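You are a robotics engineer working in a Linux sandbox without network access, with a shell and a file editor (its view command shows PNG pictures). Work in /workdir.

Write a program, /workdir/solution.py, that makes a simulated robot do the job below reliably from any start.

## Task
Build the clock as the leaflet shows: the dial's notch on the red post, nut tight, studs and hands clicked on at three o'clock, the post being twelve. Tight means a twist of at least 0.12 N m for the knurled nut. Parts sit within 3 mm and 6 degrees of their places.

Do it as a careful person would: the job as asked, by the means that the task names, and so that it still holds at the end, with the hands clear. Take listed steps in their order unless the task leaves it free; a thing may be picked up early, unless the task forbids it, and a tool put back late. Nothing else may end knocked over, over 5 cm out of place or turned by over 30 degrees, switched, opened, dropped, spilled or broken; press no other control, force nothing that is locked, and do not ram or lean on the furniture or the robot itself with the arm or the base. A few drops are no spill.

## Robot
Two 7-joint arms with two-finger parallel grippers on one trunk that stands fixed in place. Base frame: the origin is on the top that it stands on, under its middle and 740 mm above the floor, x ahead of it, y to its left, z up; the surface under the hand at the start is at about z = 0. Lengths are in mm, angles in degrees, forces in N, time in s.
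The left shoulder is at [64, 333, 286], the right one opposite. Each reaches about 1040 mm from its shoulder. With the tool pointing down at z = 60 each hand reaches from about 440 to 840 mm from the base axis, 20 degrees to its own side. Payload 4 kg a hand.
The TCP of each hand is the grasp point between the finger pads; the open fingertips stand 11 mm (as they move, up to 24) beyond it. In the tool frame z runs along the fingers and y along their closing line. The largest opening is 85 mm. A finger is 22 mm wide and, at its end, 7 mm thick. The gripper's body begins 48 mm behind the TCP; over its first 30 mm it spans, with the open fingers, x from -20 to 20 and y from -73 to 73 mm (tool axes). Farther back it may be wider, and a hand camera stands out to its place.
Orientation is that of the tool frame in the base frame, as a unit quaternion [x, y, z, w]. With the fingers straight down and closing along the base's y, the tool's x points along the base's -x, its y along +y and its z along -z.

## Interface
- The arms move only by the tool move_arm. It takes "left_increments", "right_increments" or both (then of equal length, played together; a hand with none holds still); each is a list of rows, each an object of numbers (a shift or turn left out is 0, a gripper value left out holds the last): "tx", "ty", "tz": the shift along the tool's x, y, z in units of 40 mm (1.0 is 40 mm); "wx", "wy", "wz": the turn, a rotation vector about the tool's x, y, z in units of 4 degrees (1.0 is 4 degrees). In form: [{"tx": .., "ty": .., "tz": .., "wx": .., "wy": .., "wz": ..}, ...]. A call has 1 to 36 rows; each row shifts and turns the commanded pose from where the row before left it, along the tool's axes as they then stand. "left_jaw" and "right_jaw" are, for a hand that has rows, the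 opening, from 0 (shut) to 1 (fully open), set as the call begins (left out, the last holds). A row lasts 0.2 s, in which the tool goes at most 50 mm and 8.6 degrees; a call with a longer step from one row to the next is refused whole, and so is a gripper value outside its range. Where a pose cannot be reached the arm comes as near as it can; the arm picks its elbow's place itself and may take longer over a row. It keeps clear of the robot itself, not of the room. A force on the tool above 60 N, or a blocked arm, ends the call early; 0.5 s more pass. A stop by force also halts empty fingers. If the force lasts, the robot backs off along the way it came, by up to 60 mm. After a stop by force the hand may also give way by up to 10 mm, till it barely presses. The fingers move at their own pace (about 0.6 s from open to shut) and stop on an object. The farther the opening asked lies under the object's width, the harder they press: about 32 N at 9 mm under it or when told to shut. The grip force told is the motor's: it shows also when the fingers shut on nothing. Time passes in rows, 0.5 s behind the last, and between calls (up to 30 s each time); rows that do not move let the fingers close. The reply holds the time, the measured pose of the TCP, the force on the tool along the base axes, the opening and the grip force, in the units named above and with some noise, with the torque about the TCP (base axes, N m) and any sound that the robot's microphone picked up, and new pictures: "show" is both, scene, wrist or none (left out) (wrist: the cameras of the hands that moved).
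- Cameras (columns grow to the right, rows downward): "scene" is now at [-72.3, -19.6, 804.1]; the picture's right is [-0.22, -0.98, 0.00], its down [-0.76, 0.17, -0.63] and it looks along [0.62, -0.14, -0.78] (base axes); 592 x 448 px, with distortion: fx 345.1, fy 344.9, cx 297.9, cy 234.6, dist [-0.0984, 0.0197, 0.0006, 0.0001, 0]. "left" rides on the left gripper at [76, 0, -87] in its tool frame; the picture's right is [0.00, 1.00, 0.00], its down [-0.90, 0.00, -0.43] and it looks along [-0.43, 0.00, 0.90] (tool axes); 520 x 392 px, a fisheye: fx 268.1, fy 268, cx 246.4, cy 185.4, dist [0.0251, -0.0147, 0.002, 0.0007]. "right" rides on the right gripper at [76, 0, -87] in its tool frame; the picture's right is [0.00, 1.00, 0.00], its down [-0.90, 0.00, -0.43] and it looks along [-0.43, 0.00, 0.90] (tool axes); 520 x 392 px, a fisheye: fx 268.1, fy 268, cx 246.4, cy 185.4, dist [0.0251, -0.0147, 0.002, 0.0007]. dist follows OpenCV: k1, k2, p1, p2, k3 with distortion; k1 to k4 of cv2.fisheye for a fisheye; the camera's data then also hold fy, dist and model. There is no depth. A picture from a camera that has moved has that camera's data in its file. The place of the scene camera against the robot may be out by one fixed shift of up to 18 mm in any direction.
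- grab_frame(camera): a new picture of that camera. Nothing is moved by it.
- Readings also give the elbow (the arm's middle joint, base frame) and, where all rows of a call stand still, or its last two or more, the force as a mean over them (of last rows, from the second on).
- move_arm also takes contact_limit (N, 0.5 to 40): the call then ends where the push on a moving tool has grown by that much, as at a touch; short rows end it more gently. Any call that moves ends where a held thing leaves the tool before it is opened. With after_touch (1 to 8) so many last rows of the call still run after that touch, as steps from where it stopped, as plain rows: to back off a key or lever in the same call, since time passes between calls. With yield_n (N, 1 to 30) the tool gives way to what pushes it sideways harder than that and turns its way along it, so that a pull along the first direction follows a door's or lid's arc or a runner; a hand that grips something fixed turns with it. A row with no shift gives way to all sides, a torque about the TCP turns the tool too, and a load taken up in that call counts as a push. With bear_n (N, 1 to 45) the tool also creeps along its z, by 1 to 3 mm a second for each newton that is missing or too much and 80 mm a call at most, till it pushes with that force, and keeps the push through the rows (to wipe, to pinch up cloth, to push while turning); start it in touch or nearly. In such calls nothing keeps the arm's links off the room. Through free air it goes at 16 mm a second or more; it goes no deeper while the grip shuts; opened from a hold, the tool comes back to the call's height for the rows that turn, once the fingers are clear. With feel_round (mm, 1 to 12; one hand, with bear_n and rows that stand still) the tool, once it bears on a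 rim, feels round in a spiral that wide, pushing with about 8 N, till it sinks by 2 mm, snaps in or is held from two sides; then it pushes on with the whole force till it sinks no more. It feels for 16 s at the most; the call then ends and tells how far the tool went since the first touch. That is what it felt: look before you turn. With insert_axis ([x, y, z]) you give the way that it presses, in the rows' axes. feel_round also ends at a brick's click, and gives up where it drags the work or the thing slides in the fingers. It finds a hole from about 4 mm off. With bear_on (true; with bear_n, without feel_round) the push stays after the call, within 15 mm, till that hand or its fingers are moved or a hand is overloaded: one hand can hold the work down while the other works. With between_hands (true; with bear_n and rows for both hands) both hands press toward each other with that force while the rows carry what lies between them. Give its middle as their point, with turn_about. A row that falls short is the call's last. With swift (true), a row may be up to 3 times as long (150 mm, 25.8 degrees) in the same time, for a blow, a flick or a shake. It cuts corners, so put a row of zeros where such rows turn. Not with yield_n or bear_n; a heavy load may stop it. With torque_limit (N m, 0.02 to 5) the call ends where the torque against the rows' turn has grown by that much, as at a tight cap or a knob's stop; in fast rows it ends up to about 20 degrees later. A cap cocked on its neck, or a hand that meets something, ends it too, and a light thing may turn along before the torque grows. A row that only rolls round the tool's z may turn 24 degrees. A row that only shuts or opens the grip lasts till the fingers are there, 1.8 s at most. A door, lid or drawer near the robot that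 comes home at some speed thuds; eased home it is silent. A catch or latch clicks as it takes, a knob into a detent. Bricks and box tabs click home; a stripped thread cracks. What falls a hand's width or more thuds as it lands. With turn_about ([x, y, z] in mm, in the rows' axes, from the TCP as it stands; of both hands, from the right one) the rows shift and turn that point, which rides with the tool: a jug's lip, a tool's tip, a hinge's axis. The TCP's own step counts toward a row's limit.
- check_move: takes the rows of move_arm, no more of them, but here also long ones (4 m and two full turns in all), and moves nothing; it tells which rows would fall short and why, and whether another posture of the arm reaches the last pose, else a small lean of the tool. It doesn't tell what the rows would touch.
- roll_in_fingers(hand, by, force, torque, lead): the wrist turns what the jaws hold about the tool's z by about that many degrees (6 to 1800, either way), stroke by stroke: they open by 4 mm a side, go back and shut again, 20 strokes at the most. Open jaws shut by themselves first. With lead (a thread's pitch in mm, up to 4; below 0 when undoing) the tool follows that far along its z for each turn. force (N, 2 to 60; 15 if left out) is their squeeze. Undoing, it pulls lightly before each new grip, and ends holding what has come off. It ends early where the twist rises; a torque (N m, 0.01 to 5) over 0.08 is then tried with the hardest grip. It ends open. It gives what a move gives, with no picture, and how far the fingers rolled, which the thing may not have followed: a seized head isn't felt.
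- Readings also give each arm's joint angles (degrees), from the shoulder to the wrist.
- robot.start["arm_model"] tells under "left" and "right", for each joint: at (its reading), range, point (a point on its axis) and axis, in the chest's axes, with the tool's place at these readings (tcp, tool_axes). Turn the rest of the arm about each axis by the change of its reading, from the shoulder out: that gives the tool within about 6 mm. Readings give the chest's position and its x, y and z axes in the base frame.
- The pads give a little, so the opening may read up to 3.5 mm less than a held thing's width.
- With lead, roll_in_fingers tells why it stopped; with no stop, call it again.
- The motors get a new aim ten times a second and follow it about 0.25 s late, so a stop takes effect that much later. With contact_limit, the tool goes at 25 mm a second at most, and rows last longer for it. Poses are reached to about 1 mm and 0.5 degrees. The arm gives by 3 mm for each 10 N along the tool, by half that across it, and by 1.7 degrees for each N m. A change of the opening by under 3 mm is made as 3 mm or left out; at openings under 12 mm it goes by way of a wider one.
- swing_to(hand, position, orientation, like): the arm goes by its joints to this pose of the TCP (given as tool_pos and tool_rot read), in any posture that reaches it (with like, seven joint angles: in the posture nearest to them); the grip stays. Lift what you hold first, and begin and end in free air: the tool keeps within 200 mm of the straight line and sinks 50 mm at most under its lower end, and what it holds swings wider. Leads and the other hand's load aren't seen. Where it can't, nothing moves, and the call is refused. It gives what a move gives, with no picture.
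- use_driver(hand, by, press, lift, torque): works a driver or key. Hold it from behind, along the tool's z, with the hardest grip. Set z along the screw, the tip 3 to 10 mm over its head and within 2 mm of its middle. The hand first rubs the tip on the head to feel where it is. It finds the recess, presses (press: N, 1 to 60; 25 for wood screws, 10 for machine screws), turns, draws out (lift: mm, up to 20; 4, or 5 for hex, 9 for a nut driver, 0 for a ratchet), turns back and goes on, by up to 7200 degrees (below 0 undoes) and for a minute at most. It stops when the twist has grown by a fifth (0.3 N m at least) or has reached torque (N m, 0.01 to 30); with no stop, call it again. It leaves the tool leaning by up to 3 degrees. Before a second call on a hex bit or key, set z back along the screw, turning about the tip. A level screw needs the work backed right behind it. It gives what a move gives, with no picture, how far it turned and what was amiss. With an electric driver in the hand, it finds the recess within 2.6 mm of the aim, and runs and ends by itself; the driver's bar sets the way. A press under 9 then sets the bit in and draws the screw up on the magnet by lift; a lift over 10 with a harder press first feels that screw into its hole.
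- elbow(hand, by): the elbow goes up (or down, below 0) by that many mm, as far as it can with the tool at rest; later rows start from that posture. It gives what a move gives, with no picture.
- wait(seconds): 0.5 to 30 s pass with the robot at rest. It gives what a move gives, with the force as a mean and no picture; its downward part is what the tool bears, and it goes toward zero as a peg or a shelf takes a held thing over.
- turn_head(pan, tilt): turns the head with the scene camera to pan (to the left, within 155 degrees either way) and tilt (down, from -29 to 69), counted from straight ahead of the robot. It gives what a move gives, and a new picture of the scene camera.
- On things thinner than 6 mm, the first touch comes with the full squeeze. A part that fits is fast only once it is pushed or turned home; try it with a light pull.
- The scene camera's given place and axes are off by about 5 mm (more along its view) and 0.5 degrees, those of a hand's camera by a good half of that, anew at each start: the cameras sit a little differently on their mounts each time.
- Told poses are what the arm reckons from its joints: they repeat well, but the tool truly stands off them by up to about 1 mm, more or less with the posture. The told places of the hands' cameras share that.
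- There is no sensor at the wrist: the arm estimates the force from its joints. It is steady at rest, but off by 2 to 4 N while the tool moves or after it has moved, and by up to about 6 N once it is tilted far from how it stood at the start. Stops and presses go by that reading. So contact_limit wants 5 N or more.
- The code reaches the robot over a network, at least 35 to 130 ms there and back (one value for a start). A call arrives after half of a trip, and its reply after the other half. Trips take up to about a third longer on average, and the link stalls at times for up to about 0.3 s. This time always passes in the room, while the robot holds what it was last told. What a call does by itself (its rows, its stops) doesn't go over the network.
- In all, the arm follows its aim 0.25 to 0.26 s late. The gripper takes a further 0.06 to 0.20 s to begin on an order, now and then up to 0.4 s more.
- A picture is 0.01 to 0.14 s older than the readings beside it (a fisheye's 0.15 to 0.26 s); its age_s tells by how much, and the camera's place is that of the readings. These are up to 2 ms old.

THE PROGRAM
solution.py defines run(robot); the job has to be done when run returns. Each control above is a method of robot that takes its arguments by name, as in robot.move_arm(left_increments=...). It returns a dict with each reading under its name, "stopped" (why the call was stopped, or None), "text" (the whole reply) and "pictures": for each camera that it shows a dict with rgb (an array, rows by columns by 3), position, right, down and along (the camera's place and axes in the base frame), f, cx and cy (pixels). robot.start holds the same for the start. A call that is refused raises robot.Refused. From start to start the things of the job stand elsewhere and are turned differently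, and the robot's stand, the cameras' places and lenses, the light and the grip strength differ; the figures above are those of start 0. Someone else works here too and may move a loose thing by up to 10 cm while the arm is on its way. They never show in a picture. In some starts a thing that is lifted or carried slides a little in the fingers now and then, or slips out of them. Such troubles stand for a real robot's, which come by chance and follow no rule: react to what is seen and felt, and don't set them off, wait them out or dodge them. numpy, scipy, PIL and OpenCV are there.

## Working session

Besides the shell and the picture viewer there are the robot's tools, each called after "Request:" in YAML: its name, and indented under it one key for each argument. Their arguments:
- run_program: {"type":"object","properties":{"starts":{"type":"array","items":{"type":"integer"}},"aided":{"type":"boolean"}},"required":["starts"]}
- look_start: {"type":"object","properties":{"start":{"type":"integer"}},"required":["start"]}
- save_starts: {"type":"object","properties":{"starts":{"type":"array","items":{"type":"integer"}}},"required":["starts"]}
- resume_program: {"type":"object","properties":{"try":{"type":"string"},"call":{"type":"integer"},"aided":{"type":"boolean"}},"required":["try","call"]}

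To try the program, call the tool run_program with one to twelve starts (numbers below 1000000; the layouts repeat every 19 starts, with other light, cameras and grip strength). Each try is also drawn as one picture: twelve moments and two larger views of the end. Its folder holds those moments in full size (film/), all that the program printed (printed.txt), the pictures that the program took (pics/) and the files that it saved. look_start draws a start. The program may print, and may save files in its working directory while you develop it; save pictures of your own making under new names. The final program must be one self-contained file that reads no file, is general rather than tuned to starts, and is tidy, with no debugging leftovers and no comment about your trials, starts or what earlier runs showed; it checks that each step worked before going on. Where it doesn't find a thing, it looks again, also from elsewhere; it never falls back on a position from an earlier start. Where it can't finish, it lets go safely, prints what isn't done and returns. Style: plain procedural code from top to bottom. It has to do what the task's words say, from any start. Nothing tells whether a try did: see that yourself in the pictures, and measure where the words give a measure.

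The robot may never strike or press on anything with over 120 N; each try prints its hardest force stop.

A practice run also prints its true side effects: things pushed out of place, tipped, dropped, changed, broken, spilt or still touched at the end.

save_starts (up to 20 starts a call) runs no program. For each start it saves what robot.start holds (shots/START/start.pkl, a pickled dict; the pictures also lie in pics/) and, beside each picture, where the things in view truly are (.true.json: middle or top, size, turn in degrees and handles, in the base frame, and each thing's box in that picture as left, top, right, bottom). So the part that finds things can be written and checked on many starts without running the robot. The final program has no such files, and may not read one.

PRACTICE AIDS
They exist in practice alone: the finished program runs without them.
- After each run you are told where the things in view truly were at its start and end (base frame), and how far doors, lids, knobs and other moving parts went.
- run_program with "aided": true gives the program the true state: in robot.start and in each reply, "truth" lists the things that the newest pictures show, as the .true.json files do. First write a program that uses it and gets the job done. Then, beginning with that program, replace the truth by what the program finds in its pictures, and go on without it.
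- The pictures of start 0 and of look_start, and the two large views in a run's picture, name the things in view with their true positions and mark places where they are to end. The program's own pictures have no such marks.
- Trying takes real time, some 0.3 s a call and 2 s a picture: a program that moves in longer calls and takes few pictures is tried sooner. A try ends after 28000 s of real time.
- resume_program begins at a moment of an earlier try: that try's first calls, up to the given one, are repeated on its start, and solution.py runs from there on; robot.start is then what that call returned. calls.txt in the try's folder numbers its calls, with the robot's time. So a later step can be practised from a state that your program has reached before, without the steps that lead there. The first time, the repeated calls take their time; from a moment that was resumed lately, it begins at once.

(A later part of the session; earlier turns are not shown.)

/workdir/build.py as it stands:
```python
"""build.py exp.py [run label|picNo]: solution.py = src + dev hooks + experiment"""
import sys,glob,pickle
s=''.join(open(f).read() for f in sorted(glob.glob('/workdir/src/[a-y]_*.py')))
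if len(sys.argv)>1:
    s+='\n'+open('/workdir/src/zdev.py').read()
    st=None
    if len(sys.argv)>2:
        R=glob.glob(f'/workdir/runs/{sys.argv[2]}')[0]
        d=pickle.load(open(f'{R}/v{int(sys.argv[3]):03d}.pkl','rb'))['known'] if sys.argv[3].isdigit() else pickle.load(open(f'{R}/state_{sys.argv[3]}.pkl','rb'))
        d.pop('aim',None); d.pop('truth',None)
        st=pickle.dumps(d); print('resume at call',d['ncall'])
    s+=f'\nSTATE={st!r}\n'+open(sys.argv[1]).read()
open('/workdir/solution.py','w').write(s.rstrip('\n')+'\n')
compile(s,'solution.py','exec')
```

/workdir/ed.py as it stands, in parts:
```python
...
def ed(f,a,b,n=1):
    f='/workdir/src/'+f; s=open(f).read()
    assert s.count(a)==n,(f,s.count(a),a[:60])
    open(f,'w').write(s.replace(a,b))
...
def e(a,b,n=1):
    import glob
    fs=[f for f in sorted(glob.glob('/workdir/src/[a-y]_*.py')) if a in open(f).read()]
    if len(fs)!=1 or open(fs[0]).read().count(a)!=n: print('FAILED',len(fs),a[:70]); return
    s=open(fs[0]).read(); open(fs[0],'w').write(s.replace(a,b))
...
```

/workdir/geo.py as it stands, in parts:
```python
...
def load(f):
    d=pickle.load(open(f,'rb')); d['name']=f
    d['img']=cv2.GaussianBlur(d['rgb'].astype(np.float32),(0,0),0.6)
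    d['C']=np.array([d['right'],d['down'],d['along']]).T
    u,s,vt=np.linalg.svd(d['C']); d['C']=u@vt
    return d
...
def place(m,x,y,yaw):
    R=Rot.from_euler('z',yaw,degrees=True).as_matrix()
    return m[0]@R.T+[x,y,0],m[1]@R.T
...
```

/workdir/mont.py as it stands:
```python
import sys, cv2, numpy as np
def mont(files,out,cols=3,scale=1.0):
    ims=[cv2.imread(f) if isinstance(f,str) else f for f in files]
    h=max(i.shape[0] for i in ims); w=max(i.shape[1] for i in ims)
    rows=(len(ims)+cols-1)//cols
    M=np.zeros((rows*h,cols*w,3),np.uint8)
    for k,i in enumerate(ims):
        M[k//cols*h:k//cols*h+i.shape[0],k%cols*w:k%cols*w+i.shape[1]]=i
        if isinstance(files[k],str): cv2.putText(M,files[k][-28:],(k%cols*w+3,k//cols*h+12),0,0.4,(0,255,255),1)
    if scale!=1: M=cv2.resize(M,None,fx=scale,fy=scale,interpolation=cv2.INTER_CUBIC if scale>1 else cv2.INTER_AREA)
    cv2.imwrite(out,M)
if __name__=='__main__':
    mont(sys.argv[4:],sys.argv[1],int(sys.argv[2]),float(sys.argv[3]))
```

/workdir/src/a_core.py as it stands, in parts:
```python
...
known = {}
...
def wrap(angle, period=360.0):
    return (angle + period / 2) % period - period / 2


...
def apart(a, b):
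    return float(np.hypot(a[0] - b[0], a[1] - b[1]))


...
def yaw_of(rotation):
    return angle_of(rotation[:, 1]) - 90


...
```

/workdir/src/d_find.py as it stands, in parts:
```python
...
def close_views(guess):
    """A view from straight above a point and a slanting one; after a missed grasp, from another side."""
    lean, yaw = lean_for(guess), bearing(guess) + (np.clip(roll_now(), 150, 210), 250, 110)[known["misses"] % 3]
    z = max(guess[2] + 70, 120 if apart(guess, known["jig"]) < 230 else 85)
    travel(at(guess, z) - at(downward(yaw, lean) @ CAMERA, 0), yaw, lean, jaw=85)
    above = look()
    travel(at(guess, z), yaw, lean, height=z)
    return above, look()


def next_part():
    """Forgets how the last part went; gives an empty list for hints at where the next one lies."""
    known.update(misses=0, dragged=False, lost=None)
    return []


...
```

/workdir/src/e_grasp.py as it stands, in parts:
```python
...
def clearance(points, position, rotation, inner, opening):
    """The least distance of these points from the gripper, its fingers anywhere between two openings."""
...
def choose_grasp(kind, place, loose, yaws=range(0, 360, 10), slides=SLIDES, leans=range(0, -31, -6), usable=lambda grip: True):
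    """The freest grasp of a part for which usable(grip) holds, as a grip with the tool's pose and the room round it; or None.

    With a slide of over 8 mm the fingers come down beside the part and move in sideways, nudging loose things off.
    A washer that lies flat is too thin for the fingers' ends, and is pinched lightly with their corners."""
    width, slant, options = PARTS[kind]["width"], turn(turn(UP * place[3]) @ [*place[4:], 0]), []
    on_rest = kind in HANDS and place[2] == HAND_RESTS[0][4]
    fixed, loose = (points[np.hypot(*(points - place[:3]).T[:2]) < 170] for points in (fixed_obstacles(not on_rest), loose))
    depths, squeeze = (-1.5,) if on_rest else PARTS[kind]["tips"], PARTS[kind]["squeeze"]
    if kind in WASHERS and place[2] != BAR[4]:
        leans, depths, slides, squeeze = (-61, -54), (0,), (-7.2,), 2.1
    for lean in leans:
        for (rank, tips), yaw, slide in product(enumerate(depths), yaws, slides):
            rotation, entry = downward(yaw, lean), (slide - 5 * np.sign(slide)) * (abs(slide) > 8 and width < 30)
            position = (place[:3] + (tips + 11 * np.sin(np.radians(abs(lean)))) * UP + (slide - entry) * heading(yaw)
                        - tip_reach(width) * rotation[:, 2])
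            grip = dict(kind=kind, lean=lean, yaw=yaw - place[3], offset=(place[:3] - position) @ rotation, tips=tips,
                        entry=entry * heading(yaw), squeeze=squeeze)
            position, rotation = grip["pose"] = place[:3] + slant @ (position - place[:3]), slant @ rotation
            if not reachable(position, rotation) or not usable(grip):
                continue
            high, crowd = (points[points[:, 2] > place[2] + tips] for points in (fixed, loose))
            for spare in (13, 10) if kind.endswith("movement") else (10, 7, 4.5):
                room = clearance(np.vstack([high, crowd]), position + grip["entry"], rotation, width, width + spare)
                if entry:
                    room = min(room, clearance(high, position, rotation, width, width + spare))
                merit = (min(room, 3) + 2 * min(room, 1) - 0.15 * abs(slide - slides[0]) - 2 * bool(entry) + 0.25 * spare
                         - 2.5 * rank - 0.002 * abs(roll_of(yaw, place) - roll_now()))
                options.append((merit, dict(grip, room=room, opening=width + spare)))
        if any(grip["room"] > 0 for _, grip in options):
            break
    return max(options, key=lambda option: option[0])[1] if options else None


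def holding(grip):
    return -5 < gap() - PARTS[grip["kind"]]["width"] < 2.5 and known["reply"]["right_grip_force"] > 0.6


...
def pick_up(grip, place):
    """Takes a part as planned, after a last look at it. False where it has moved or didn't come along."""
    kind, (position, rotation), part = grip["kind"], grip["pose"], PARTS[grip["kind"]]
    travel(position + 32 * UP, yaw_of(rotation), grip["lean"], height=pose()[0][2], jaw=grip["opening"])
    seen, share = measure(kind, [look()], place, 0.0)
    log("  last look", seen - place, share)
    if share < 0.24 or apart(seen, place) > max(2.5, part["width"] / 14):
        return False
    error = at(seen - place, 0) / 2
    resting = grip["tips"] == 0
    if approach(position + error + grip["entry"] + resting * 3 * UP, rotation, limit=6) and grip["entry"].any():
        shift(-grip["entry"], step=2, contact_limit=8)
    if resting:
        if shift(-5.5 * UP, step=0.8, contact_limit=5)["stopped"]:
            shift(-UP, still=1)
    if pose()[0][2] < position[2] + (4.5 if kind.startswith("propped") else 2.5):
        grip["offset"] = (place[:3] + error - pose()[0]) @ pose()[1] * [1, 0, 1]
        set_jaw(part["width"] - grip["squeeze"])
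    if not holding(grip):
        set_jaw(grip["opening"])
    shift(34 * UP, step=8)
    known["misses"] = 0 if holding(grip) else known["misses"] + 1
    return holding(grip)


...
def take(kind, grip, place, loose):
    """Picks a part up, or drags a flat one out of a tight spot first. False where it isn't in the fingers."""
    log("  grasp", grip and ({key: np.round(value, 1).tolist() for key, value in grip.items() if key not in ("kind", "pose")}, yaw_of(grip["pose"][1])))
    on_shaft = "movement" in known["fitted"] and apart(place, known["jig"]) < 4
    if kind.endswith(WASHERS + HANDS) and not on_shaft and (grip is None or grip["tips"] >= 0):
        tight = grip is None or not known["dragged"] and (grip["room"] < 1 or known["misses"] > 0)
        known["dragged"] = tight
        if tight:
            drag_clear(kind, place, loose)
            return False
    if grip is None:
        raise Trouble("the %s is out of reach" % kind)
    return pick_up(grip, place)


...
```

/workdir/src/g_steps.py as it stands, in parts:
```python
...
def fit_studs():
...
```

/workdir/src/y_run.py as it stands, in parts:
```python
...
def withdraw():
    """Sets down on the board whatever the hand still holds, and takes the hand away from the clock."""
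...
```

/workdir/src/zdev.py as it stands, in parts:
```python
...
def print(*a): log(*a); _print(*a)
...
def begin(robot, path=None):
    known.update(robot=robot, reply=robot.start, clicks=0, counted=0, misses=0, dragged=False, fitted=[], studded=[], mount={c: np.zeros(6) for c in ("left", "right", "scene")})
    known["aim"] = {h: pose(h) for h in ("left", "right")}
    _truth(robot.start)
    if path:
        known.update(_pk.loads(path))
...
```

View /workdir/v/m170.png

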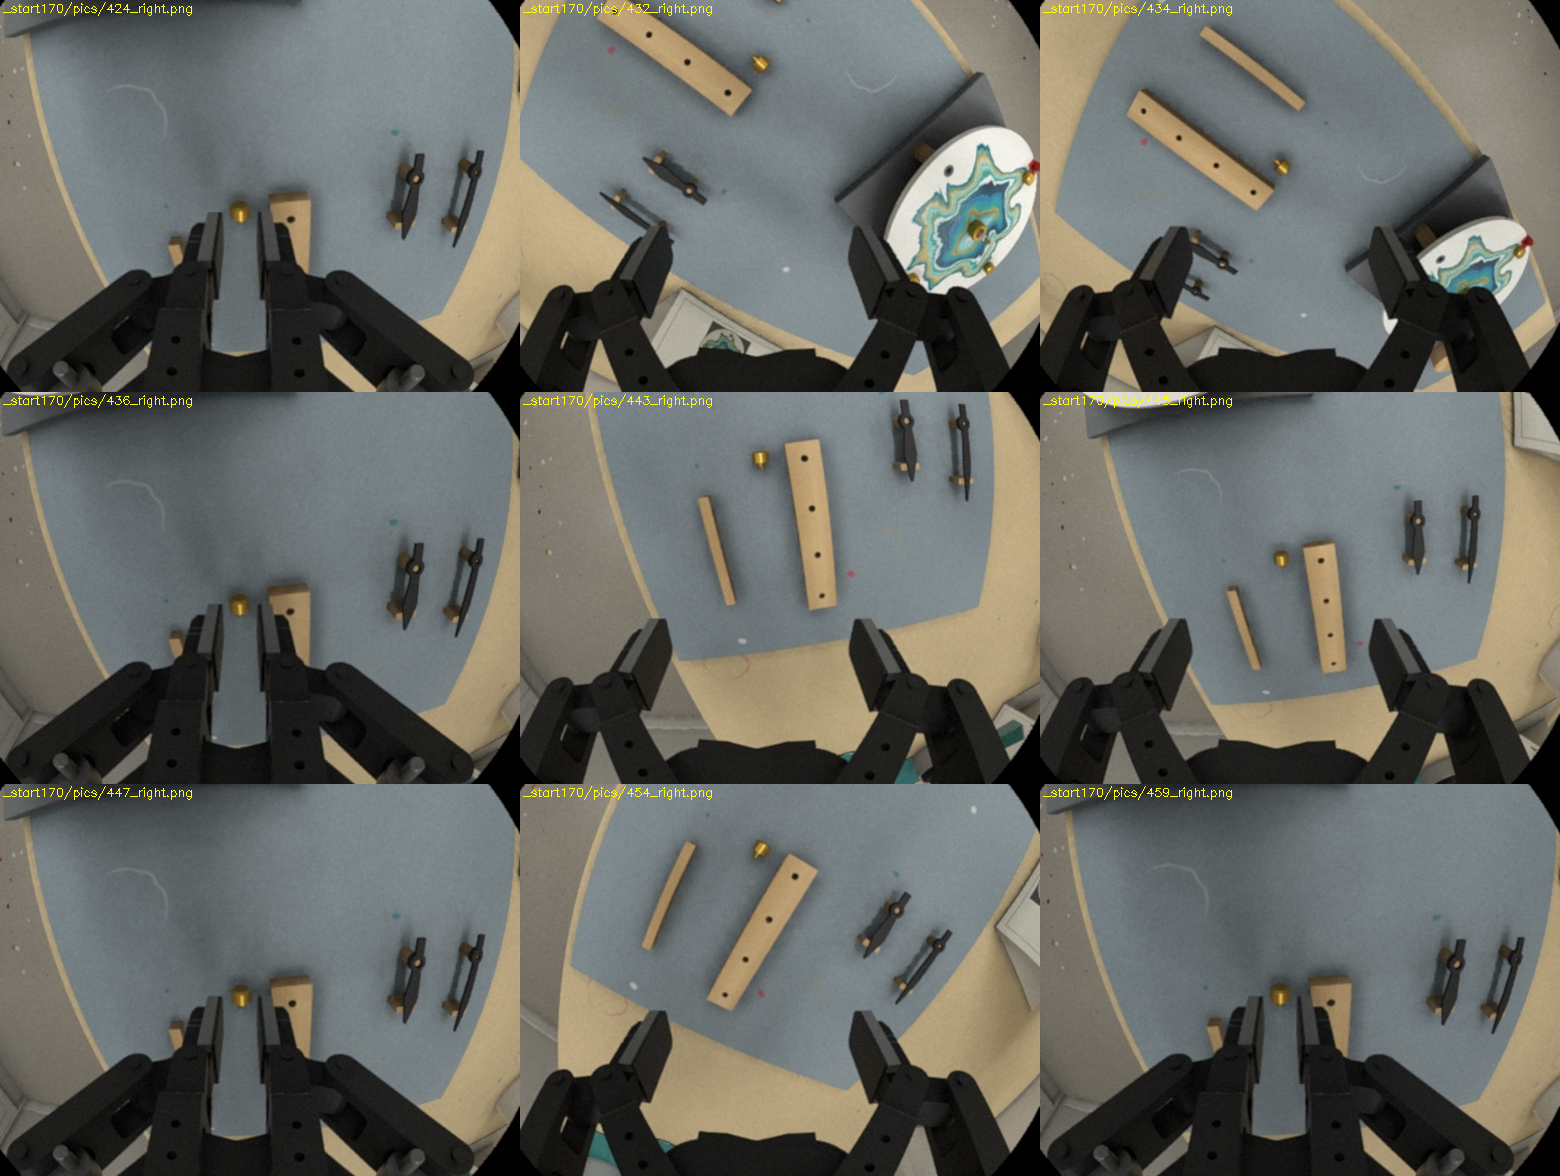

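```bash
cd /workdir && cat full.py; python build.py full.py; cat src/y_run.py; cat src/c_jig.py
```

```text
def run(robot):
    begin(robot,STATE)
    import traceback
    try:
        if STATE is None: survey(); mark('survey')
        for name, step in STEPS:
            if name in known['fitted']: continue
            step(); known["fitted"].append(name); mark(name.replace(' ','_'))
        print('all done')
    except Trouble as trouble:
        print("Stopped:", trouble, known['fitted'])
    except Exception:
        print(traceback.format_exc()[-900:])
    withdraw()


# ---------------------------------------------------------------- the job

ORDER = ("movement", "rubber washer", "dial", "brass washer", "nut", "studs", "hour hand", "minute hand")


def fit_part(name):
    """Does one step of the leaflet and checks it."""
    if name == "movement":
        fit_movement()
    elif name in WASHERS:
        fit_washer(name)
    elif name == "dial":
        fit_dial()
    elif name == "nut":
        fit_nut()
    elif name == "studs":
        fit_studs()
    else:
        fit_hand(name)


def survey():
    """Moves the left arm out of the way, brings the right one into its working posture and measures the bench."""
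    move([330, 220, 380], hand="left")
    take_posture()
    find_board()
    find_jig()
    measure_board()


def withdraw():
    """Sets down on the board whatever the hand still holds, and takes the hand away from the clock."""
    known["aim"]["right"] = pose()
    move(at(pose()[0], max(pose()[0][2], TRAVEL_Z)), step=8)
    if "board" not in known:
        return
    if gap() > 2 and known["reply"]["right_grip_force"] > 2:
        patch = to_base(known["board"], [160, -40, TRAVEL_Z])
        move(patch)
        move(at(patch, 15), step=5, contact_limit=6)
        set_jaw(gap() + 10)
        move(patch, step=8)
    travel(to_base(known["board"], [200, 0, 280]), known["board"][3] + 45, jaw=85)


def run(robot):
    known.clear()
    known.update(robot=robot, reply=robot.start, clicks=0, counted=0, fitted=[], studded=[])
    known["mount"] = {camera: np.zeros(6) for camera in ("right", "scene")}
    known["aim"] = {hand: pose(hand) for hand in ("left", "right")}
    try:
        survey()
        for name in ORDER:
            fit_part(name)
            known["fitted"].append(name)
        print("The clock is built.")
    except (Trouble, robot.Refused) as trouble:
        print("Stopped: %s. Not done: %s." % (trouble, ", ".join(name for name in ORDER if name not in known["fitted"])))
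    try:
        withdraw()
    except (Trouble, robot.Refused) as trouble:
        print("The hand could not be withdrawn: %s." % trouble)
# ---------------------------------------------------------------- the board and the jig

POSTS = [HOLE_RADIUS * heading(way)[:2] for way in (0, 90, 180, 270)]
JIG_RIM = np.vstack([box(36.8, 36.8, 43)] + [ring(7, 55, middle=post, count=16) for post in POSTS])

# Where the hand camera looks for things from: the TCP in the board's axes.
LOOKOUTS = [(250, -25, 190), (250, 120, 190), (30, -25, 190), (30, 110, 190), (420, 20, 190), (-130, -10, 190)]


def find_board():
    """Finds the blue board with the scene camera."""
    def pattern(x, y):
        distance = strip(-BOARD[2], BOARD[2], BOARD[3])(x, y)
        return 2 * (distance < 0) - (distance < 30) - (distance < -40)

    for pan in (None, -25, -50, 0, 25):
        if pan is not None:
            command("turn_head", pan=pan, tilt=50)
        view = look("scene")
        blueness = -np.clip(warmth(view), -0.8, 0.8)
        place, score = match(view, blueness, [650, -300], BOARD[4], 500, 7, pattern, 460, np.arange(46, 226, 2))[0]
        log("board", place, score)
        if score > 0.13:
            known["board"] = np.r_[at(place, 0), place[3]]
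            return
    raise Trouble("the work board is not in sight")


def look_out(u, v, z):
    """A view across the board from this point above it."""
    point = to_base(known["board"], [u, v, z])
    lean = lean_for(point + 30 * heading(bearing(point)))
    travel(point, known["board"][3] + (90 if lean == 0 else 50), lean, jaw=85)
    return look()


def measure_board():
    """Corrects the board's place by its stud rack."""
    for lookout in LOOKOUTS[:2] + [(230, -10, 150)]:
        view, board = look_out(*lookout), known["board"]
        rack, _ = match(view, woodiness(view), to_base(board, [*RACK[:2], 0]), RACK[4], 70, 2,
                        rimmed(10, strip(-64, 64, 11)), 80, board[3] + np.arange(-8, 9, 2))[0]
        rack, share = fit_place([view], red_light, box(*RACK[2:4], 0), rack, [5, 5, 0, 3], (5, 4, 3, 2, 1.5))
        log("rack", rack, share)
        if share > 0.55:
            known["board"] = np.r_[to_base(rack, [-RACK[0], -RACK[1], -RACK[4]]), rack[3]]
            return
    raise Trouble("the stud rack is not in sight")


def find_jig():
    """Finds the jig from above the board, then measures it and the mount of the hand camera from four sides."""
    yaw = known["board"][3] - 90
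    for u in (100, 20, 200):
        travel(to_base(known["board"], [u, 0, 310]), yaw, jaw=85)
        view = look()
        nest = rimmed(19, strip(-35, 35, 35))
        place, _ = match(view, woodiness(view), known["board"], 43, 330, 3, nest, 78, range(0, 90, 5))[0]
        views = []
        for way, z in ((0, 150), (90, 110), (180, 100), (270, 130)):
            travel(at(place, z) + heading(yaw + way) * (54 - 0.4 * z), yaw + way)
            views.append(dict(look(), index=len(views)))
        jig, mount, share = calibrate(views, np.r_[place[:2], 0, place[3]])
        log("jig", jig, mount, share)
        if share > 0.7:
            known["mount"]["right"] = mount
            known["jig"], known["rim"] = np.r_[jig[:3], twelve_way(views, jig)], JIG_RIM
            return
    raise Trouble("the jig is not in sight")


def calibrate(views, jig):
    """The jig's place and the camera's mount that fit these views; each view may be a little off as well."""
    def drawing(view, values):
        mount = values[4:10] + np.r_[values[10:].reshape(-1, 3)[view["index"]], 0, 0, 0]
        return draw(dict(view, mount=mount), outline, values[:4])

    count, outline = 3 * len(views), box(36.8, 36.8, 43, 23)
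    values, _ = fit(views, warmth, drawing, np.r_[jig, np.zeros(6 + count)],
                    [20, 20, 0, 10, 6, 6, 6, 0, 0, 0] + [0] * count, (18, 10, 6), 0.05)
    outline = JIG_RIM
    values, share = fit(views, red_light, drawing, values,
                        [20, 20, 0, 10, 6, 6, 6, 0.5, 0.5, 0.5] + [0.4] * count, (5, 4, 3, 2, 1.5, 1.5))
    return values[:4], values[4:10], share


def twelve_way(views, jig):
    """The direction from the jig's middle to its red post."""
    ways = jig[3] + np.arange(4) * 90
    points = np.array([at(jig, 62) + RED_POST_RADIUS * heading(way) for way in ways])
    reds = sum(sample(redness(view), project(view, points)) for view in views)
    return wrap(ways[np.argmax(reds)])


def dial_outline(z=0.0):
    """The dial's rim, its holes and the studs that are in them."""
    holes = [ring(-3.75, z + 6, 0, HOLE_RADIUS * heading(way)[:2], 10) for way in (90, 180, 270) if way not in known["studded"]]
    studs = [ring(-5.9, z + 6, -7.6, HOLE_RADIUS * heading(way)[:2], 16) for way in known["studded"]]
    return np.vstack([ring(84.7, z + 6, 6, count=72)[2:-1]] + holes + studs)


def landmark():
    """What the jig is measured by: its dial once that is on, before that its wooden rim and its posts."""
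    return (brightness, dial_outline(SEAT["dial"])) if "dial" in known["fitted"] else (red_light, known["rim"])


def track_jig(view):
    """Measures the jig anew. False where it isn't where it was."""
    jig, share = fit_place([view], *landmark(), known["jig"], [3, 3, 0, 3], (7, 4, 3, 2, 1.5))
    log("  track", jig - known["jig"], share)
    if share > 0.4:
        known["jig"] = jig
    return share > 0.4


def find_jig_again(lean=0.0):
    """Looks for the jig round the place that it was moved from, whatever the hand holds."""
    def posts(x, y):
        return np.min([np.hypot(x - post[0], y - post[1]) for post in POSTS], 0) - 7

    old, with_dial = known["jig"], "dial" in known["fitted"]
    pattern, z = (rimmed(9, disc(DIAL_RADIUS, 70)), 61) if with_dial else (rimmed(6, posts), 55)
    for roll in (180, 110, 250):
        yaw = bearing(old) + roll
        travel(at(old, 260) + 45 * heading(yaw), yaw, lean)
        view = look()
        place, _ = match(view, landmark()[0](view), old, z, 140, 2, pattern, 95, old[3] + np.arange(-45, 45, 3))[0]
        twelve = notch_way(view, at(place, SEAT["dial"])) if with_dial else twelve_way([view], place)
        known["jig"] = np.r_[place[:2], 0, twelve]
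        if track_jig(view):
            return
        known["jig"] = old
    raise Trouble("the jig has gone out of sight")


def sight_jig():
    """Goes over the jig and measures it. False where it had been moved."""
    for attempt in range(3):
        travel(at(known["jig"], 120), bearing(known["jig"]) + 180, height=120, jaw=26)
        if track_jig(look()):
            return attempt == 0
        find_jig_again()
    raise Trouble("the jig doesn't stay in its place")
```

Request:
run_program:
  starts: [170]
  aided: true

```text
start 170: the program ran to its end; ended at 786 s after 441 calls; force stops 0; side effects: none; picture: runs/070_start170/film.png
truly, at the start (base frame, mm): clock jig middle [723.0, -323.0, 38.0], turned -51.0 degrees; clock movement middle [395.0, -189.0, 30.0], turned 134.0 degrees; rubber washer middle [557.0, -143.0, 17.0], turned 135.0 degrees; poured dial middle [808.0, -556.0, 39.0], turned 100.0 degrees; brass washer middle [522.0, -108.0, 17.0], turned 135.0 degrees; knurled nut middle [561.0, -230.0, 10.0], turned -77.0 degrees; hour stud middle [520.0, -165.0, 13.0], turned 176.0 degrees; hour stud middle [537.0, -107.0, 13.0], turned -51.0 degrees; hour stud middle [504.0, -142.0, 13.0], turned 63.0 degrees; hour stud middle [400.0, -92.0, 7.0], turned 133.0 degrees; hour hand middle [477.0, -280.0, 21.0], turned 135.0 degrees; minute hand middle [432.0, -312.0, 21.0], turned 45.0 degrees; leaflet middle [493.0, -642.0, 133.0], turned 127.0 degrees; clock work board middle [665.0, -382.0, 18.0], turned 135.0 degrees
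truly, at the end (base frame, mm): clock jig middle [723.0, -323.0, 38.0], turned -51.0 degrees; clock movement middle [717.0, -327.0, 60.0], turned 129.0 degrees; rubber washer middle [717.0, -327.0, 54.0], turned 0.0 degrees; poured dial middle [718.0, -327.0, 58.0], turned -52.0 degrees; brass washer middle [717.0, -327.0, 62.0], turned -20.0 degrees; knurled nut middle [717.0, -327.0, 66.0], turned -111.0 degrees; hour stud middle [772.0, -284.0, 62.0], turned -179.0 degrees; hour stud middle [663.0, -369.0, 62.0], turned -53.0 degrees; hour stud middle [760.0, -381.0, 62.0], turned -40.0 degrees; hour stud middle [675.0, -272.0, 62.0], turned 29.0 degrees; hour hand middle [727.0, -338.0, 74.0], turned -51.0 degrees; minute hand middle [736.0, -312.0, 81.0], turned -52.0 degrees; clock work board middle [665.0, -381.0, 18.0], turned 135.0 degrees; leaflet middle [493.0, -642.0, 133.0], turned 127.0 degrees
all done
```

```bash
cd /workdir && cat build.py; python - <<'E'
import pickle
s=pickle.load(open('runs/070_start170/state_nut.pkl','rb'))
print({k:v for k,v in s.items() if k not in('truth','rim','aim')})
s['studded']=[0,90,270]; s['clicks']=3; s['counted']=3; s.pop('aim',None); s.pop('truth',None); s['ncall']=371
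pickle.dump(s,open('runs/070_start170/state_s3.pkl','wb'))
E
python build.py full.py runs/070_start170 s3
```

```text
"""build.py exp.py [run label|picNo]: solution.py = src + dev hooks + experiment"""
import sys,glob,pickle
s=''.join(open(f).read() for f in sorted(glob.glob('/workdir/src/[a-y]_*.py')))
if len(sys.argv)>1:
    s+='\n'+open('/workdir/src/zdev.py').read()
    st=None
    if len(sys.argv)>2:
        R=glob.glob(f'/workdir/runs/{sys.argv[2]}')[0]
        d=pickle.load(open(f'{R}/v{int(sys.argv[3]):03d}.pkl','rb'))['known'] if sys.argv[3].isdigit() else pickle.load(open(f'{R}/state_{sys.argv[3]}.pkl','rb'))
        d.pop('aim',None); d.pop('truth',None)
        st=pickle.dumps(d); print('resume at call',d['ncall'])
    s+=f'\nSTATE={st!r}\n'+open(sys.argv[1]).read()
open('/workdir/solution.py','w').write(s.rstrip('\n')+'\n')
compile(s,'solution.py','exec')
{'clicks': 0, 'counted': 0, 'misses': 0, 'dragged': False, 'fitted': ['movement', 'rubber washer', 'dial', 'brass washer', 'nut'], 'studded': [], 'mount': {'left': array([0., 0., 0., 0., 0., 0.]), 'right': array([ 2.22170838,  0.36060116,  2.05456087, -0.01515737,  0.4145823 ,
        0.15362521]), 'scene': array([0., 0., 0., 0., 0., 0.])}, 'ncall': 222, 'npic': 48, 'board': array([ 664.90455024, -381.13102522,    0.        ,  134.86409297]), 'jig': array([ 718.34710093, -326.26013342,    0.        ,   39.56511017]), 'lost': None}Traceback (most recent call last):
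  File "/workdir/build.py", line 8, in <module>
    R=glob.glob(f'/workdir/runs/{sys.argv[2]}')[0]
      ~~~~~~~~~~~~~~~~~~~~~~~~~~~~~~~~~~~~~~~~~^^^
IndexError: list index out of range
```

```bash
cd /workdir && python - <<'E'
import pickle
s=pickle.load(open('runs/070_start170/state_s3.pkl','rb'))
s['studded']=[0,180,270]
pickle.dump(s,open('runs/070_start170/state_s3.pkl','wb'))
E
cat > st.py <<'E'
def run(robot):
    begin(robot,STATE)
    import traceback
    try:
        fit_studs(); print('studs done')
    except Trouble as trouble:
        print("Stopped:", trouble)
    except Exception:
        print(traceback.format_exc()[-900:])
    withdraw()
E
python build.py st.py 070_start170 s3
```

```text
resume at call 371
```

Request:
resume_program:
  try: "069_start170"
  call: 370
  aided: true

```text
start 170: the program ran to its end; ended at 969 s after 180 calls; force stops 0; side effects: none; picture: runs/071_start170/film.png
truly, at the start (base frame, mm): clock jig middle [723.0, -323.0, 38.0], turned -51.0 degrees; clock movement middle [395.0, -189.0, 30.0], turned 134.0 degrees; rubber washer middle [557.0, -143.0, 17.0], turned 135.0 degrees; poured dial middle [808.0, -556.0, 39.0], turned 100.0 degrees; brass washer middle [522.0, -108.0, 17.0], turned 135.0 degrees; knurled nut middle [561.0, -230.0, 10.0], turned -77.0 degrees; hour stud middle [520.0, -165.0, 13.0], turned 176.0 degrees; hour stud middle [537.0, -107.0, 13.0], turned -51.0 degrees; hour stud middle [504.0, -142.0, 13.0], turned 63.0 degrees; hour stud middle [400.0, -92.0, 7.0], turned 133.0 degrees; hour hand middle [477.0, -280.0, 21.0], turned 135.0 degrees; minute hand middle [432.0, -312.0, 21.0], turned 45.0 degrees; leaflet middle [493.0, -642.0, 133.0], turned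 127.0 degrees; clock work board middle [665.0, -382.0, 18.0], turned 135.0 degrees
truly, at the end (base frame, mm): clock jig middle [723.0, -323.0, 38.0], turned -51.0 degrees; clock movement middle [717.0, -327.0, 60.0], turned 129.0 degrees; rubber washer middle [717.0, -327.0, 54.0], turned 13.0 degrees; poured dial middle [717.0, -328.0, 58.0], turned -52.0 degrees; brass washer middle [718.0, -327.0, 62.0], turned -11.0 degrees; knurled nut middle [717.0, -327.0, 66.0], turned -70.0 degrees; hour stud middle [551.0, -201.0, 12.0], turned -139.0 degrees; hour stud middle [663.0, -370.0, 62.0], turned -62.0 degrees; hour stud middle [771.0, -285.0, 62.0], turned 51.0 degrees; hour stud middle [760.0, -382.0, 62.0], turned 23.0 degrees; hour hand middle [477.0, -279.0, 21.0], turned 135.0 degrees; minute hand middle [432.0, -312.0, 21.0], turned 45.0 degrees; clock work board middle [665.0, -382.0, 18.0], turned 135.0 degrees; leaflet middle [493.0, -642.0, 133.0], turned 127.0 degrees
Stopped: a stud isn't clicked in
```

```bash
cd /workdir && sed -n 1,62p runs/071_start170/log.txt | cut -c1-330
```

```text
   [372] t734 {right: 11, right_jaw: 1.0} p[505.6, -186.3, 191.2] e[-0.7 -0.   1.2] F[-1.0, 0.4, 1.9] g85.2/0.0  
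   [373] pic 49 right ['look_out', 'guesses']
  candidates stud [(0.2, [207.0, -47.0, 10.0]), (0.08, [65.0, -83.0, 10.0]), (0.04, [309.0, -92.0, 10.0]), (0.04, [230.0, -92.0, 10.0]), (0.03, [204.0, -24.0, 10.0]), (0.03, [225.0, 57.0, 10.0])]
   [374] t736 {right: 6, right_jaw: 1.0} p[496.0, -251.9, 119.7] e[ 0.3 -0.4 -0.3] F[0.9, 1.1, 2.0] g85.2/0.1  
   [375] pic 50 right ['close_views', 'find']
   [376] t737 {right: 4} p[551.7, -200.0, 120.3] e[-0.7  0.8  0.3] F[1.3, -0.3, 1.5] g85.2/0.0  
   [377] pic 51 right ['close_views', 'find']
  found lying stud [ 552.39 -203.26    4.27  128.02] 0.7419354838709677
  grasp ({'lean': 0, 'yaw': 0.0, 'offset': [-7.0, -0.0, 25.8], 'tips': 1.5, 'entry': [-0.0, 0.0, 0.0], 'squeeze': 9, 'room': -0.1, 'opening': 16.5}, np.float64(-231.98072284337158))
   [378] t741 {right: 16, right_jaw: 0.19} p[557.7, -209.6, 63.8] e[ 1.  -0.8  0. ] F[1.2, 1.3, 1.7] g16.8/0.0  
   [379] pic 52 right ['pick_up', 'take']
  last look [ 0.06  0.32  0.   -0.82  0.    0.  ] 0.42857142857142855
   [380] t742 {right: 1} p[556.8, -208.2, 45.5] e[ 0.1  0.4 -0.3] F[-0.3, 1.1, 1.7] g16.8/0.1  
   [381] t743 {right: 3, cl: 6} p[555.9, -209.0, 38.9] e[-0.8 -0.1 -0.1] F[0.1, 1.9, 3.1] g16.8/0.2  
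   [382] t745 {right: 3, cl: 6} p[556.7, -208.3, 36.6] e[-0.4  0.4  4.6] F[-0.1, 2.3, 3.1] g16.8/0.6 stopped in row 3 (right hand): the force on the tool changed by as much as was asked; the commanded pose now lies on the row's line, as far along as the tool got 
   [383] t746 {right: 3, right_jaw: 0.19} p[556.9, -208.3, 36.6] e[0.2 0.  0. ] F[0.1, 2.2, 2.2] g16.8/0.0  
   [384] t747 {right: 5} p[556.8, -208.1, 70.8] e[0.1 0.2 0.2] F[-0.5, 1.7, -1.1] g16.8/0.0  
   [385] t753 {right: 25, right_jaw: 1.0} p[544.7, -279.5, 119.5] e[-0.3 -0.6 -0.5] F[-1.2, 2.1, 1.7] g85.2/0.1  
   [386] pic 53 right ['close_views', 'find']
   [387] t754 {right: 4} p[552.3, -202.5, 120.3] e[-0.1  0.8  0.3] F[0.1, -0.1, 0.6] g85.2/0.0  
   [388] pic 54 right ['close_views', 'find']
  found lying stud [ 552.51 -203.49    5.22  127.53] 0.6935483870967742
  grasp ({'lean': 0, 'yaw': 0.0, 'offset': [-7.0, -0.0, 25.8], 'tips': 1.5, 'entry': [-0.0, 0.0, 0.0], 'squeeze': 9, 'room': -0.2, 'opening': 16.5}, np.float64(-232.46925249482942))
   [389] t760 {right: 24, right_jaw: 0.19} p[556.6, -210.1, 64.2] e[-0.2 -1.1  0.4] F[1.0, 2.2, 1.4] g16.0/0.0  
   [390] pic 55 right ['pick_up', 'take']
  last look [-0.42  0.94  0.   -3.52  0.    0.  ] 0.5263157894736842
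   [391] t761 {right: 1} p[557.1, -208.4, 46.1] e[0.5 0.2 0.3] F[-0.2, 0.7, 1.5] g16.0/0.2  
   [392] t762 {right: 3, cl: 6} p[556.5, -207.9, 38.3] e[ 0.3  0.8 -0.3] F[-0.4, 1.2, 2.5] g16.0/0.1  
   [393] t764 {right: 3, cl: 6} p[556.3, -208.3, 36.5] e[0.1 0.7 4.7] F[0.3, 0.8, 3.3] g16.4/0.1 stopped in row 3 (right hand): the force on the tool changed by as much as was asked; the commanded pose now lies on the row's line, as far along as the tool got 
   [394] t765 {right: 3, right_jaw: 0.19} p[556.3, -208.1, 36.5] e[0.  0.2 0. ] F[0.3, 1.3, 2.6] g16.0/0.1  
   [395] t766 {right: 5} p[556.7, -208.6, 71.1] e[ 0.4 -0.3  0.6] F[0.3, 1.3, -0.7] g16.0/0.2  
   [396] t768 {right: 7, right_jaw: 1.0} p[509.7, -140.8, 120.0] e[ 0.1 -0.   0. ] F[1.3, 1.0, 2.2] g85.2/0.0  
   [397] pic 56 right ['close_views', 'find']
   [398] t770 {right: 4} p[552.6, -204.3, 119.2] e[ 0.1 -0.8 -0.8] F[-0.9, 2.1, 2.1] g85.2/0.1  
   [399] pic 57 right ['close_views', 'find']
  found lying stud [ 553.15 -202.27    4.67  132.8 ] 0.5483870967741935
  grasp ({'lean': 0, 'yaw': 0.0, 'offset': [-7.0, 0.0, 25.8], 'tips': 1.5, 'entry': [-0.0, 0.0, 0.0], 'squeeze': 9, 'room': 1.6, 'opening': 16.5}, np.float64(-227.19694193211194))
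   [400] t772 {right: 6, right_jaw: 0.19} p[557.7, -206.9, 64.5] e[-0.2  0.5  0.7] F[1.3, 1.2, 1.4] g16.8/0.0  
   [401] pic 58 right ['pick_up', 'take']
  last look [-0.77 -0.54  0.   -2.2   0.    0.  ] 0.5
   [402] t773 {right: 1} p[558.2, -207.8, 45.8] e[ 0.7 -0.1  0. ] F[0.0, 0.9, 3.0] g16.8/0.1  
   [403] t774 {right: 3, cl: 6} p[557.1, -207.6, 38.6] e[ 0.  -0.  -0.2] F[-0.5, 0.7, 2.8] g16.8/0.1  
   [404] t775 {right: 3, cl: 6} p[557.5, -207.6, 36.4] e[0.2 0.  4.5] F[0.0, 1.1, 2.4] g16.8/0.4 stopped in row 3 (right hand): the force on the tool changed by as much as was asked; the commanded pose now lies on the row's line, as far along as the tool got 
   [405] t776 {right: 3, right_jaw: 0.19} p[557.6, -207.6, 36.4] e[0.1 0.  0. ] F[0.0, 1.1, 2.4] g16.8/0.1  
   [406] t778 {right: 5} p[557.6, -208.1, 70.7] e[ 0.1 -0.5  0.3] F[-0.2, 0.4, -1.0] g16.8/0.1  
   [407] t780 {right: 9, right_jaw: 1.0} p[480.4, -182.4, 120.4] e[ 0.5 -0.4  0.4] F[0.2, 0.1, 2.3] g84.8/0.1  
   [408] pic 59 right ['close_views', 'find']
   [409] t782 {right: 4} p[553.0, -202.6, 120.0] e[-0.2 -0.3  0. ] F[-1.7, 1.0, -0.9] g85.2/0.0  
   [410] pic 60 right ['close_views', 'find']
  found lying stud [ 552.89 -202.42    4.3   131.99] 0.6129032258064516
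  grasp ({'lean': 0, 'yaw': 0.0, 'offset': [-7.0, -0.0, 25.8], 'tips': 1.5, 'entry': [-0.0, 0.0, 0.0], 'squeeze': 9, 'room': 1.3, 'opening': 16.5}, np.float64(-228.0101149049314))
   [411] t785 {right: 10, right_jaw: 0.19} p[557.1, -207.2, 63.7] e[-0.5  0.4 -0.1] F[0.8, 1.0, 1.1] g16.4/0.0  
   [412] pic 61 right ['pick_up', 'take']
  last look [ 0.02 -0.03  0.   -2.37  0.    0.  ] 0.5789473684210527
   [413] t786 {right: 1} p[558.2, -207.5, 45.9] e[0.6 0.1 0.1] F[-0.8, 1.4, -0.1] g16.4/0.0  
   [414] t787 {right: 3, cl: 6} p[557.5, -207.2, 38.6] e[ 0.3  0.5 -0.1] F[-0.6, 1.7, 0.9] g16.4/0.0  
   [415] t788 {right: 3, cl: 6} p[557.3, -207.1, 36.3] e[0.1 0.9 4.5] F[-0.3, 1.3, 1.2] g16.4/0.1 stopped in row 3 (right hand): the force on the tool changed by as much as was asked; the commanded pose now lies on the row's line, as far along as the tool got 
   [416] t789 {right: 3, right_jaw: 0.19} p[557.4, -207.1, 36.3] e[0.1 0.  0. ] F[-0.2, 1.3, 0.7] g16.4/0.0  
   [417] t791 {right: 5} p[557.8, -208.2, 70.4] e[ 0.5 -1.1  0.1] F[-1.4, 0.7, -2.9] g16.4/0.2  
   [418] t796 {right: 25, right_jaw: 1.0} p[545.8, -278.8, 119.7] e[ 0.2 -0.7 -0.3] F[-0.2, 1.1, 2.6] g85.2/0.1  
   [419] pic 62 right ['close_views', 'find']
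   [420] t798 {right: 4} p[552.9, -202.0, 120.4] e[0.  0.4 0.4] F[-0.5, -0.5, -0.8] g85.2/0.0  
```

```bash
cd /workdir && grep -n '"misses"\|misses=' src/*.py && python - <<'E'
from ed import *
e('''    known["misses"] = 0 if holding(grip) else known["misses"] + 1
''','''    known["missed"] = [] if holding(grip) else known["missed"] + [np.r_[place[:3], yaw_of(rotation)]]
''')
e('''(grip["room"] < 1 or known["misses"] > 0)''','''(grip["room"] < 1 or len(known["missed"]) > 0)''')
e('''[known["misses"] % 3]''','''[len(known["missed"]) % 3]''')
e('''known.update(misses=0, dragged''','''known.update(missed=[], dragged''')
ed('zdev.py','misses=0','missed=[]')
e('''            high, crowd = (points[points[:, 2] > place[2] + tips] for points in (fixed, loose))
''','''            high, crowd = (points[points[:, 2] > place[2] + tips] for points in (fixed, loose))
            misses = sum(apart(place, missed) < 5 and abs(wrap(yaw - missed[3], 180)) < 25 for missed in known["missed"])
''')
e('''                    room = min(room, clearance(high, position, rotation, width, width + spare))
                merit = (min(room, 3) + 2 * min(room, 1) - 0.15 * abs(slide - slides[0]) - 2 * bool(entry) + 0.25 * spare
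''','''                    room = min(room, clearance(high, position, rotation, width, width + spare))
                room = min(room, 3) - 2 * misses
                merit = (room + 2 * min(room, 1) - 0.15 * abs(slide - slides[0]) - 2 * bool(entry) + 0.25 * spare
''')
e('''    A washer that lies flat is too thin for the fingers' ends, and is pinched lightly with their corners."""
''','''    A washer that lies flat is too thin for the fingers' ends, and is pinched lightly with their corners.
    A grasp that has missed before is taken to have less room than it seems to."""
''')
E
grep -n 'room"\]' src/*.py; python build.py st.py 070_start170 s3
```

```text
src/d_find.py:228:    lean, yaw = lean_for(guess), bearing(guess) + (np.clip(roll_now(), 150, 210), 250, 110)[known["misses"] % 3]
src/d_find.py:238:    known.update(misses=0, dragged=False, lost=None)
src/e_grasp.py:109:    known["misses"] = 0 if holding(grip) else known["misses"] + 1
src/e_grasp.py:142:        tight = grip is None or not known["dragged"] and (grip["room"] < 1 or known["misses"] > 0)
src/zdev.py:38:    known.update(robot=robot, reply=robot.start, clicks=0, counted=0, misses=0, dragged=False, fitted=[], studded=[], mount={c: np.zeros(6) for c in ("left", "right", "scene")})
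src/e_grasp.py:74:        if any(grip["room"] > 0 for _, grip in options):
src/e_grasp.py:145:        tight = grip is None or not known["dragged"] and (grip["room"] < 1 or len(known["missed"]) > 0)
src/h_turn.py:91:    turning = grip and grip["room"] > (1 if kind.endswith(SWUNG) else -0.5)
resume at call 371
```

Request:
resume_program:
  try: "069_start170"
  call: 370
  aided: true

```text
start 170: the program ran to its end; ended at 873 s after 100 calls; force stops 0; side effects: none; picture: runs/072_start170/film.png
truly, at the start (base frame, mm): clock jig middle [723.0, -323.0, 38.0], turned -51.0 degrees; clock movement middle [395.0, -189.0, 30.0], turned 134.0 degrees; rubber washer middle [557.0, -143.0, 17.0], turned 135.0 degrees; poured dial middle [808.0, -556.0, 39.0], turned 100.0 degrees; brass washer middle [522.0, -108.0, 17.0], turned 135.0 degrees; knurled nut middle [561.0, -230.0, 10.0], turned -77.0 degrees; hour stud middle [520.0, -165.0, 13.0], turned 176.0 degrees; hour stud middle [537.0, -107.0, 13.0], turned -51.0 degrees; hour stud middle [504.0, -142.0, 13.0], turned 63.0 degrees; hour stud middle [400.0, -92.0, 7.0], turned 133.0 degrees; hour hand middle [477.0, -280.0, 21.0], turned 135.0 degrees; minute hand middle [432.0, -312.0, 21.0], turned 45.0 degrees; leaflet middle [493.0, -642.0, 133.0], turned 127.0 degrees; clock work board middle [665.0, -382.0, 18.0], turned 135.0 degrees
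truly, at the end (base frame, mm): clock jig middle [723.0, -323.0, 38.0], turned -51.0 degrees; clock movement middle [718.0, -327.0, 60.0], turned 129.0 degrees; poured dial middle [718.0, -328.0, 58.0], turned -51.0 degrees; knurled nut middle [718.0, -327.0, 66.0], turned -69.0 degrees; hour stud middle [675.0, -274.0, 62.0], turned 138.0 degrees; hour stud middle [664.0, -371.0, 62.0], turned -62.0 degrees; hour stud middle [772.0, -285.0, 62.0], turned 52.0 degrees; hour stud middle [761.0, -382.0, 62.0], turned 23.0 degrees; hour hand middle [477.0, -280.0, 21.0], turned 135.0 degrees; minute hand middle [432.0, -312.0, 21.0], turned 45.0 degrees; clock work board middle [665.0, -382.0, 18.0], turned 135.0 degrees; leaflet middle [493.0, -642.0, 133.0], turned 127.0 degrees
studs done
```

```bash
cd /workdir && grep -v "^   \[" runs/072_start170/log.txt | cut -c1-230
```

```text
  candidates stud [(0.19, [207.0, -47.0, 10.0]), (0.09, [65.0, -82.0, 10.0]), (0.04, [309.0, -92.0, 10.0]), (0.04, [230.0, -91.0, 10.0]), (0.03, [204.0, -24.0, 10.0]), (0.03, [298.0, -91.0, 10.0])]
  found lying stud [ 552.42 -203.18    4.32  128.63] 0.8225806451612904
  grasp ({'lean': 0, 'yaw': 0.0, 'offset': [-7.0, 0.0, 25.8], 'tips': 1.5, 'entry': [-0.0, 0.0, 0.0], 'squeeze': 9, 'room': 0.1, 'opening': 16.5}, np.float64(-231.37287617355813))
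  last look [ 0.25  0.27  0.   -0.92  0.    0.  ] 0.5
  found lying stud [ 552.85 -203.38    4.74  128.81] 0.7258064516129032
  grasp ({'lean': 0, 'yaw': 101.2, 'offset': [0.0, 0.0, 25.8], 'tips': 1.5, 'entry': [-0.0, -0.0, 0.0], 'squeeze': 9, 'room': 3, 'opening': 22}, np.float64(-130.00000000000003))
  last look [-0.62  0.28  0.   -1.76  0.    0.  ] 0.6451612903225806
  free spot 110.0 [145. -50.  13.] -255.0
  found lying stud [ 596.28 -244.09    4.6    17.72] 0.6290322580645161
  grasp ({'lean': 0, 'yaw': 142.3, 'offset': [0.0, 0.0, 25.8], 'tips': 1.5, 'entry': [-0.0, 0.0, 0.0], 'squeeze': 9, 'room': 3, 'opening': 22}, np.float64(-200.0))
  last look [ 0.38  0.27  0.   -2.1   0.    0.  ] 0.8709677419354839
  free spot 110.0 [145. -50.  13.] -255.0
  found lying stud [ 597.68 -243.08    5.18  331.25] 0.532258064516129
  grasp ({'lean': 0, 'yaw': 0.0, 'offset': [-7.0, -0.0, 25.8], 'tips': 1.5, 'entry': [0.0, -0.0, 0.0], 'squeeze': 9, 'room': 3, 'opening': 22}, np.float64(-28.750301369510026))
  last look [ 0.66 -0.15  0.   -3.45  0.    0.  ] 0.5161290322580645
  track [-1.01 -1.41  0.   -1.06] 0.7073170731707317
  in hand stud [0.92 0.  ] 0.5714285714285714 true -0.824439887784618
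  lowered to [-0.15  0.36  2.11]
  stood at [-0.15  0.36  2.11]
  found stud [ 674.26 -273.68   61.06    0.  ] 0.7678571428571429
  grasp ({'lean': 0, 'yaw': 160.0, 'offset': [0.0, 0.0, 25.8], 'tips': 1.5, 'entry': [-0.0, 0.0, 0.0], 'squeeze': 9, 'room': 3, 'opening': 22}, np.float64(-200.0))
  last look [0.32 0.04 0.   0.   0.   0.  ] 0.8571428571428571
  in hand stud [0.59 0.  ] 0.6428571428571429 true -0.7144846137273796
  track [0.36 0.39 0.   0.31] 0.8674698795180723
  lowered to [ 0.43 -0.06  2.5 ]
  pushed to [ 0.13  0.44 -1.5 ] [-0.8  0.3 11.9] True
studs done
```

```bash
cd /workdir && P=runs/069_start170/pics; python mont.py v/m170.png 4 0.8 $P/267_right.png $P/280_right.png $P/301_right.png $P/309_right.png $P/316_right.png $P/318_right.png $P/322_right.png $P/324_right.png $P/332_right.png $P/344_right.png $P/346_right.png $P/350_right.png
```

```text
(no output)
```

View /workdir/v/m170.png

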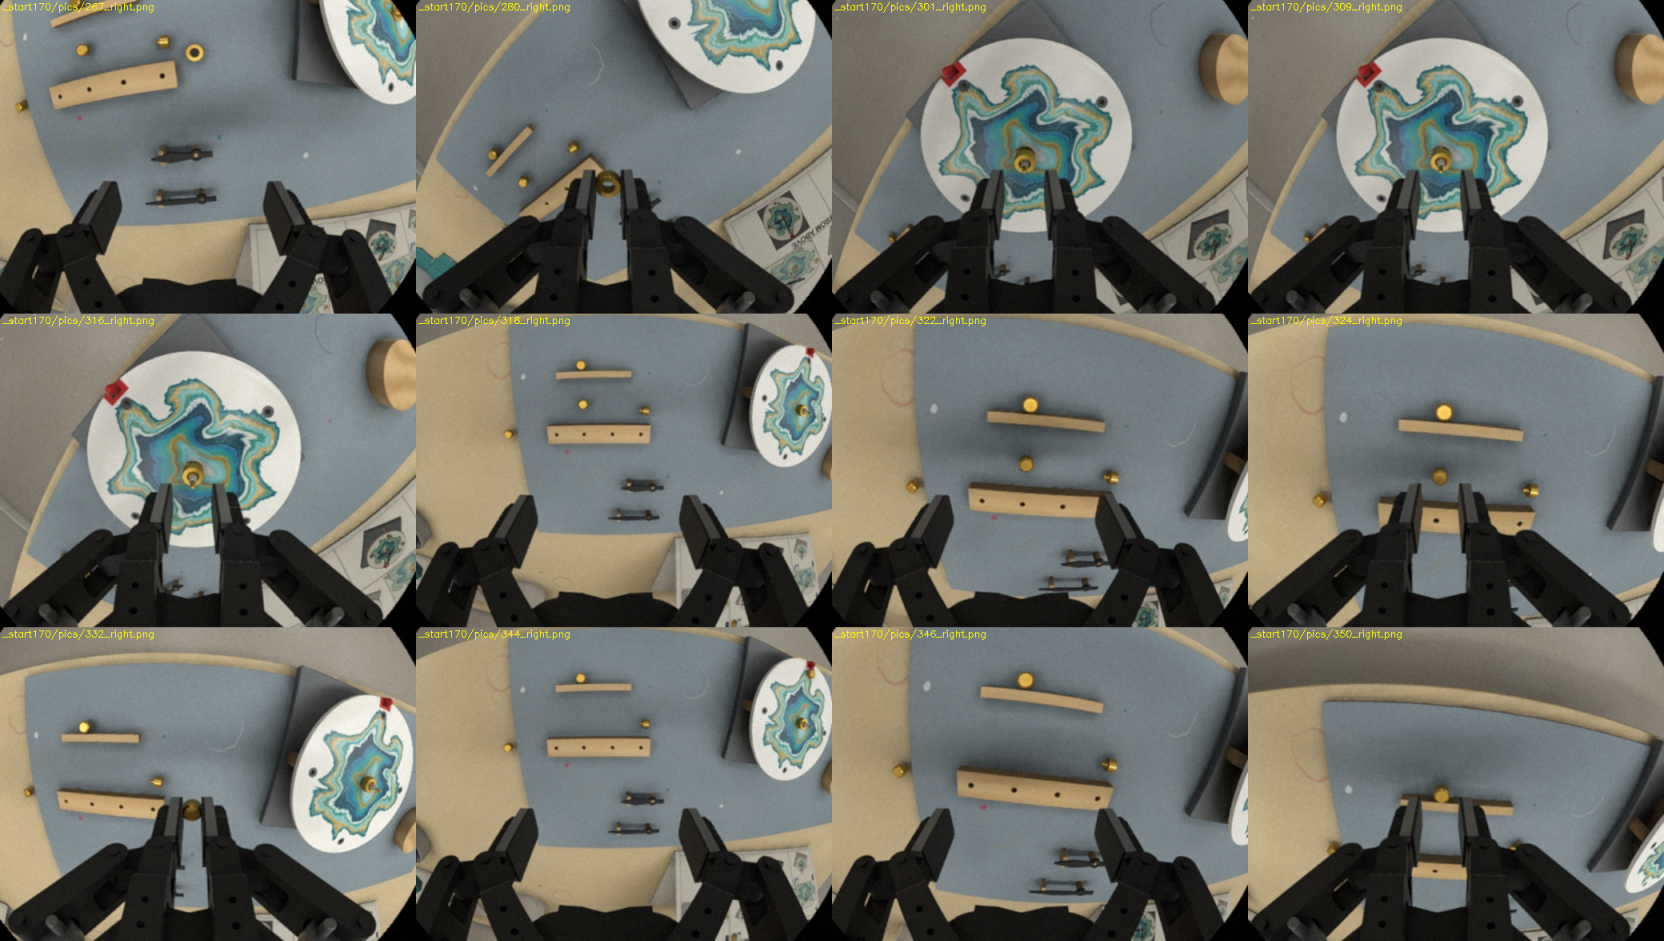

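```bash
cd /workdir && P=runs/069_start170/pics; python mont.py v/m170.png 4 0.8 $P/022_right.png $P/039_right.png $P/054_right.png $P/061_right.png $P/073_right.png $P/211_right.png $P/215_right.png $P/219_right.png $P/223_right.png $P/226_right.png $P/234_right.png $P/265_right.png
```

```text
(no output)
```

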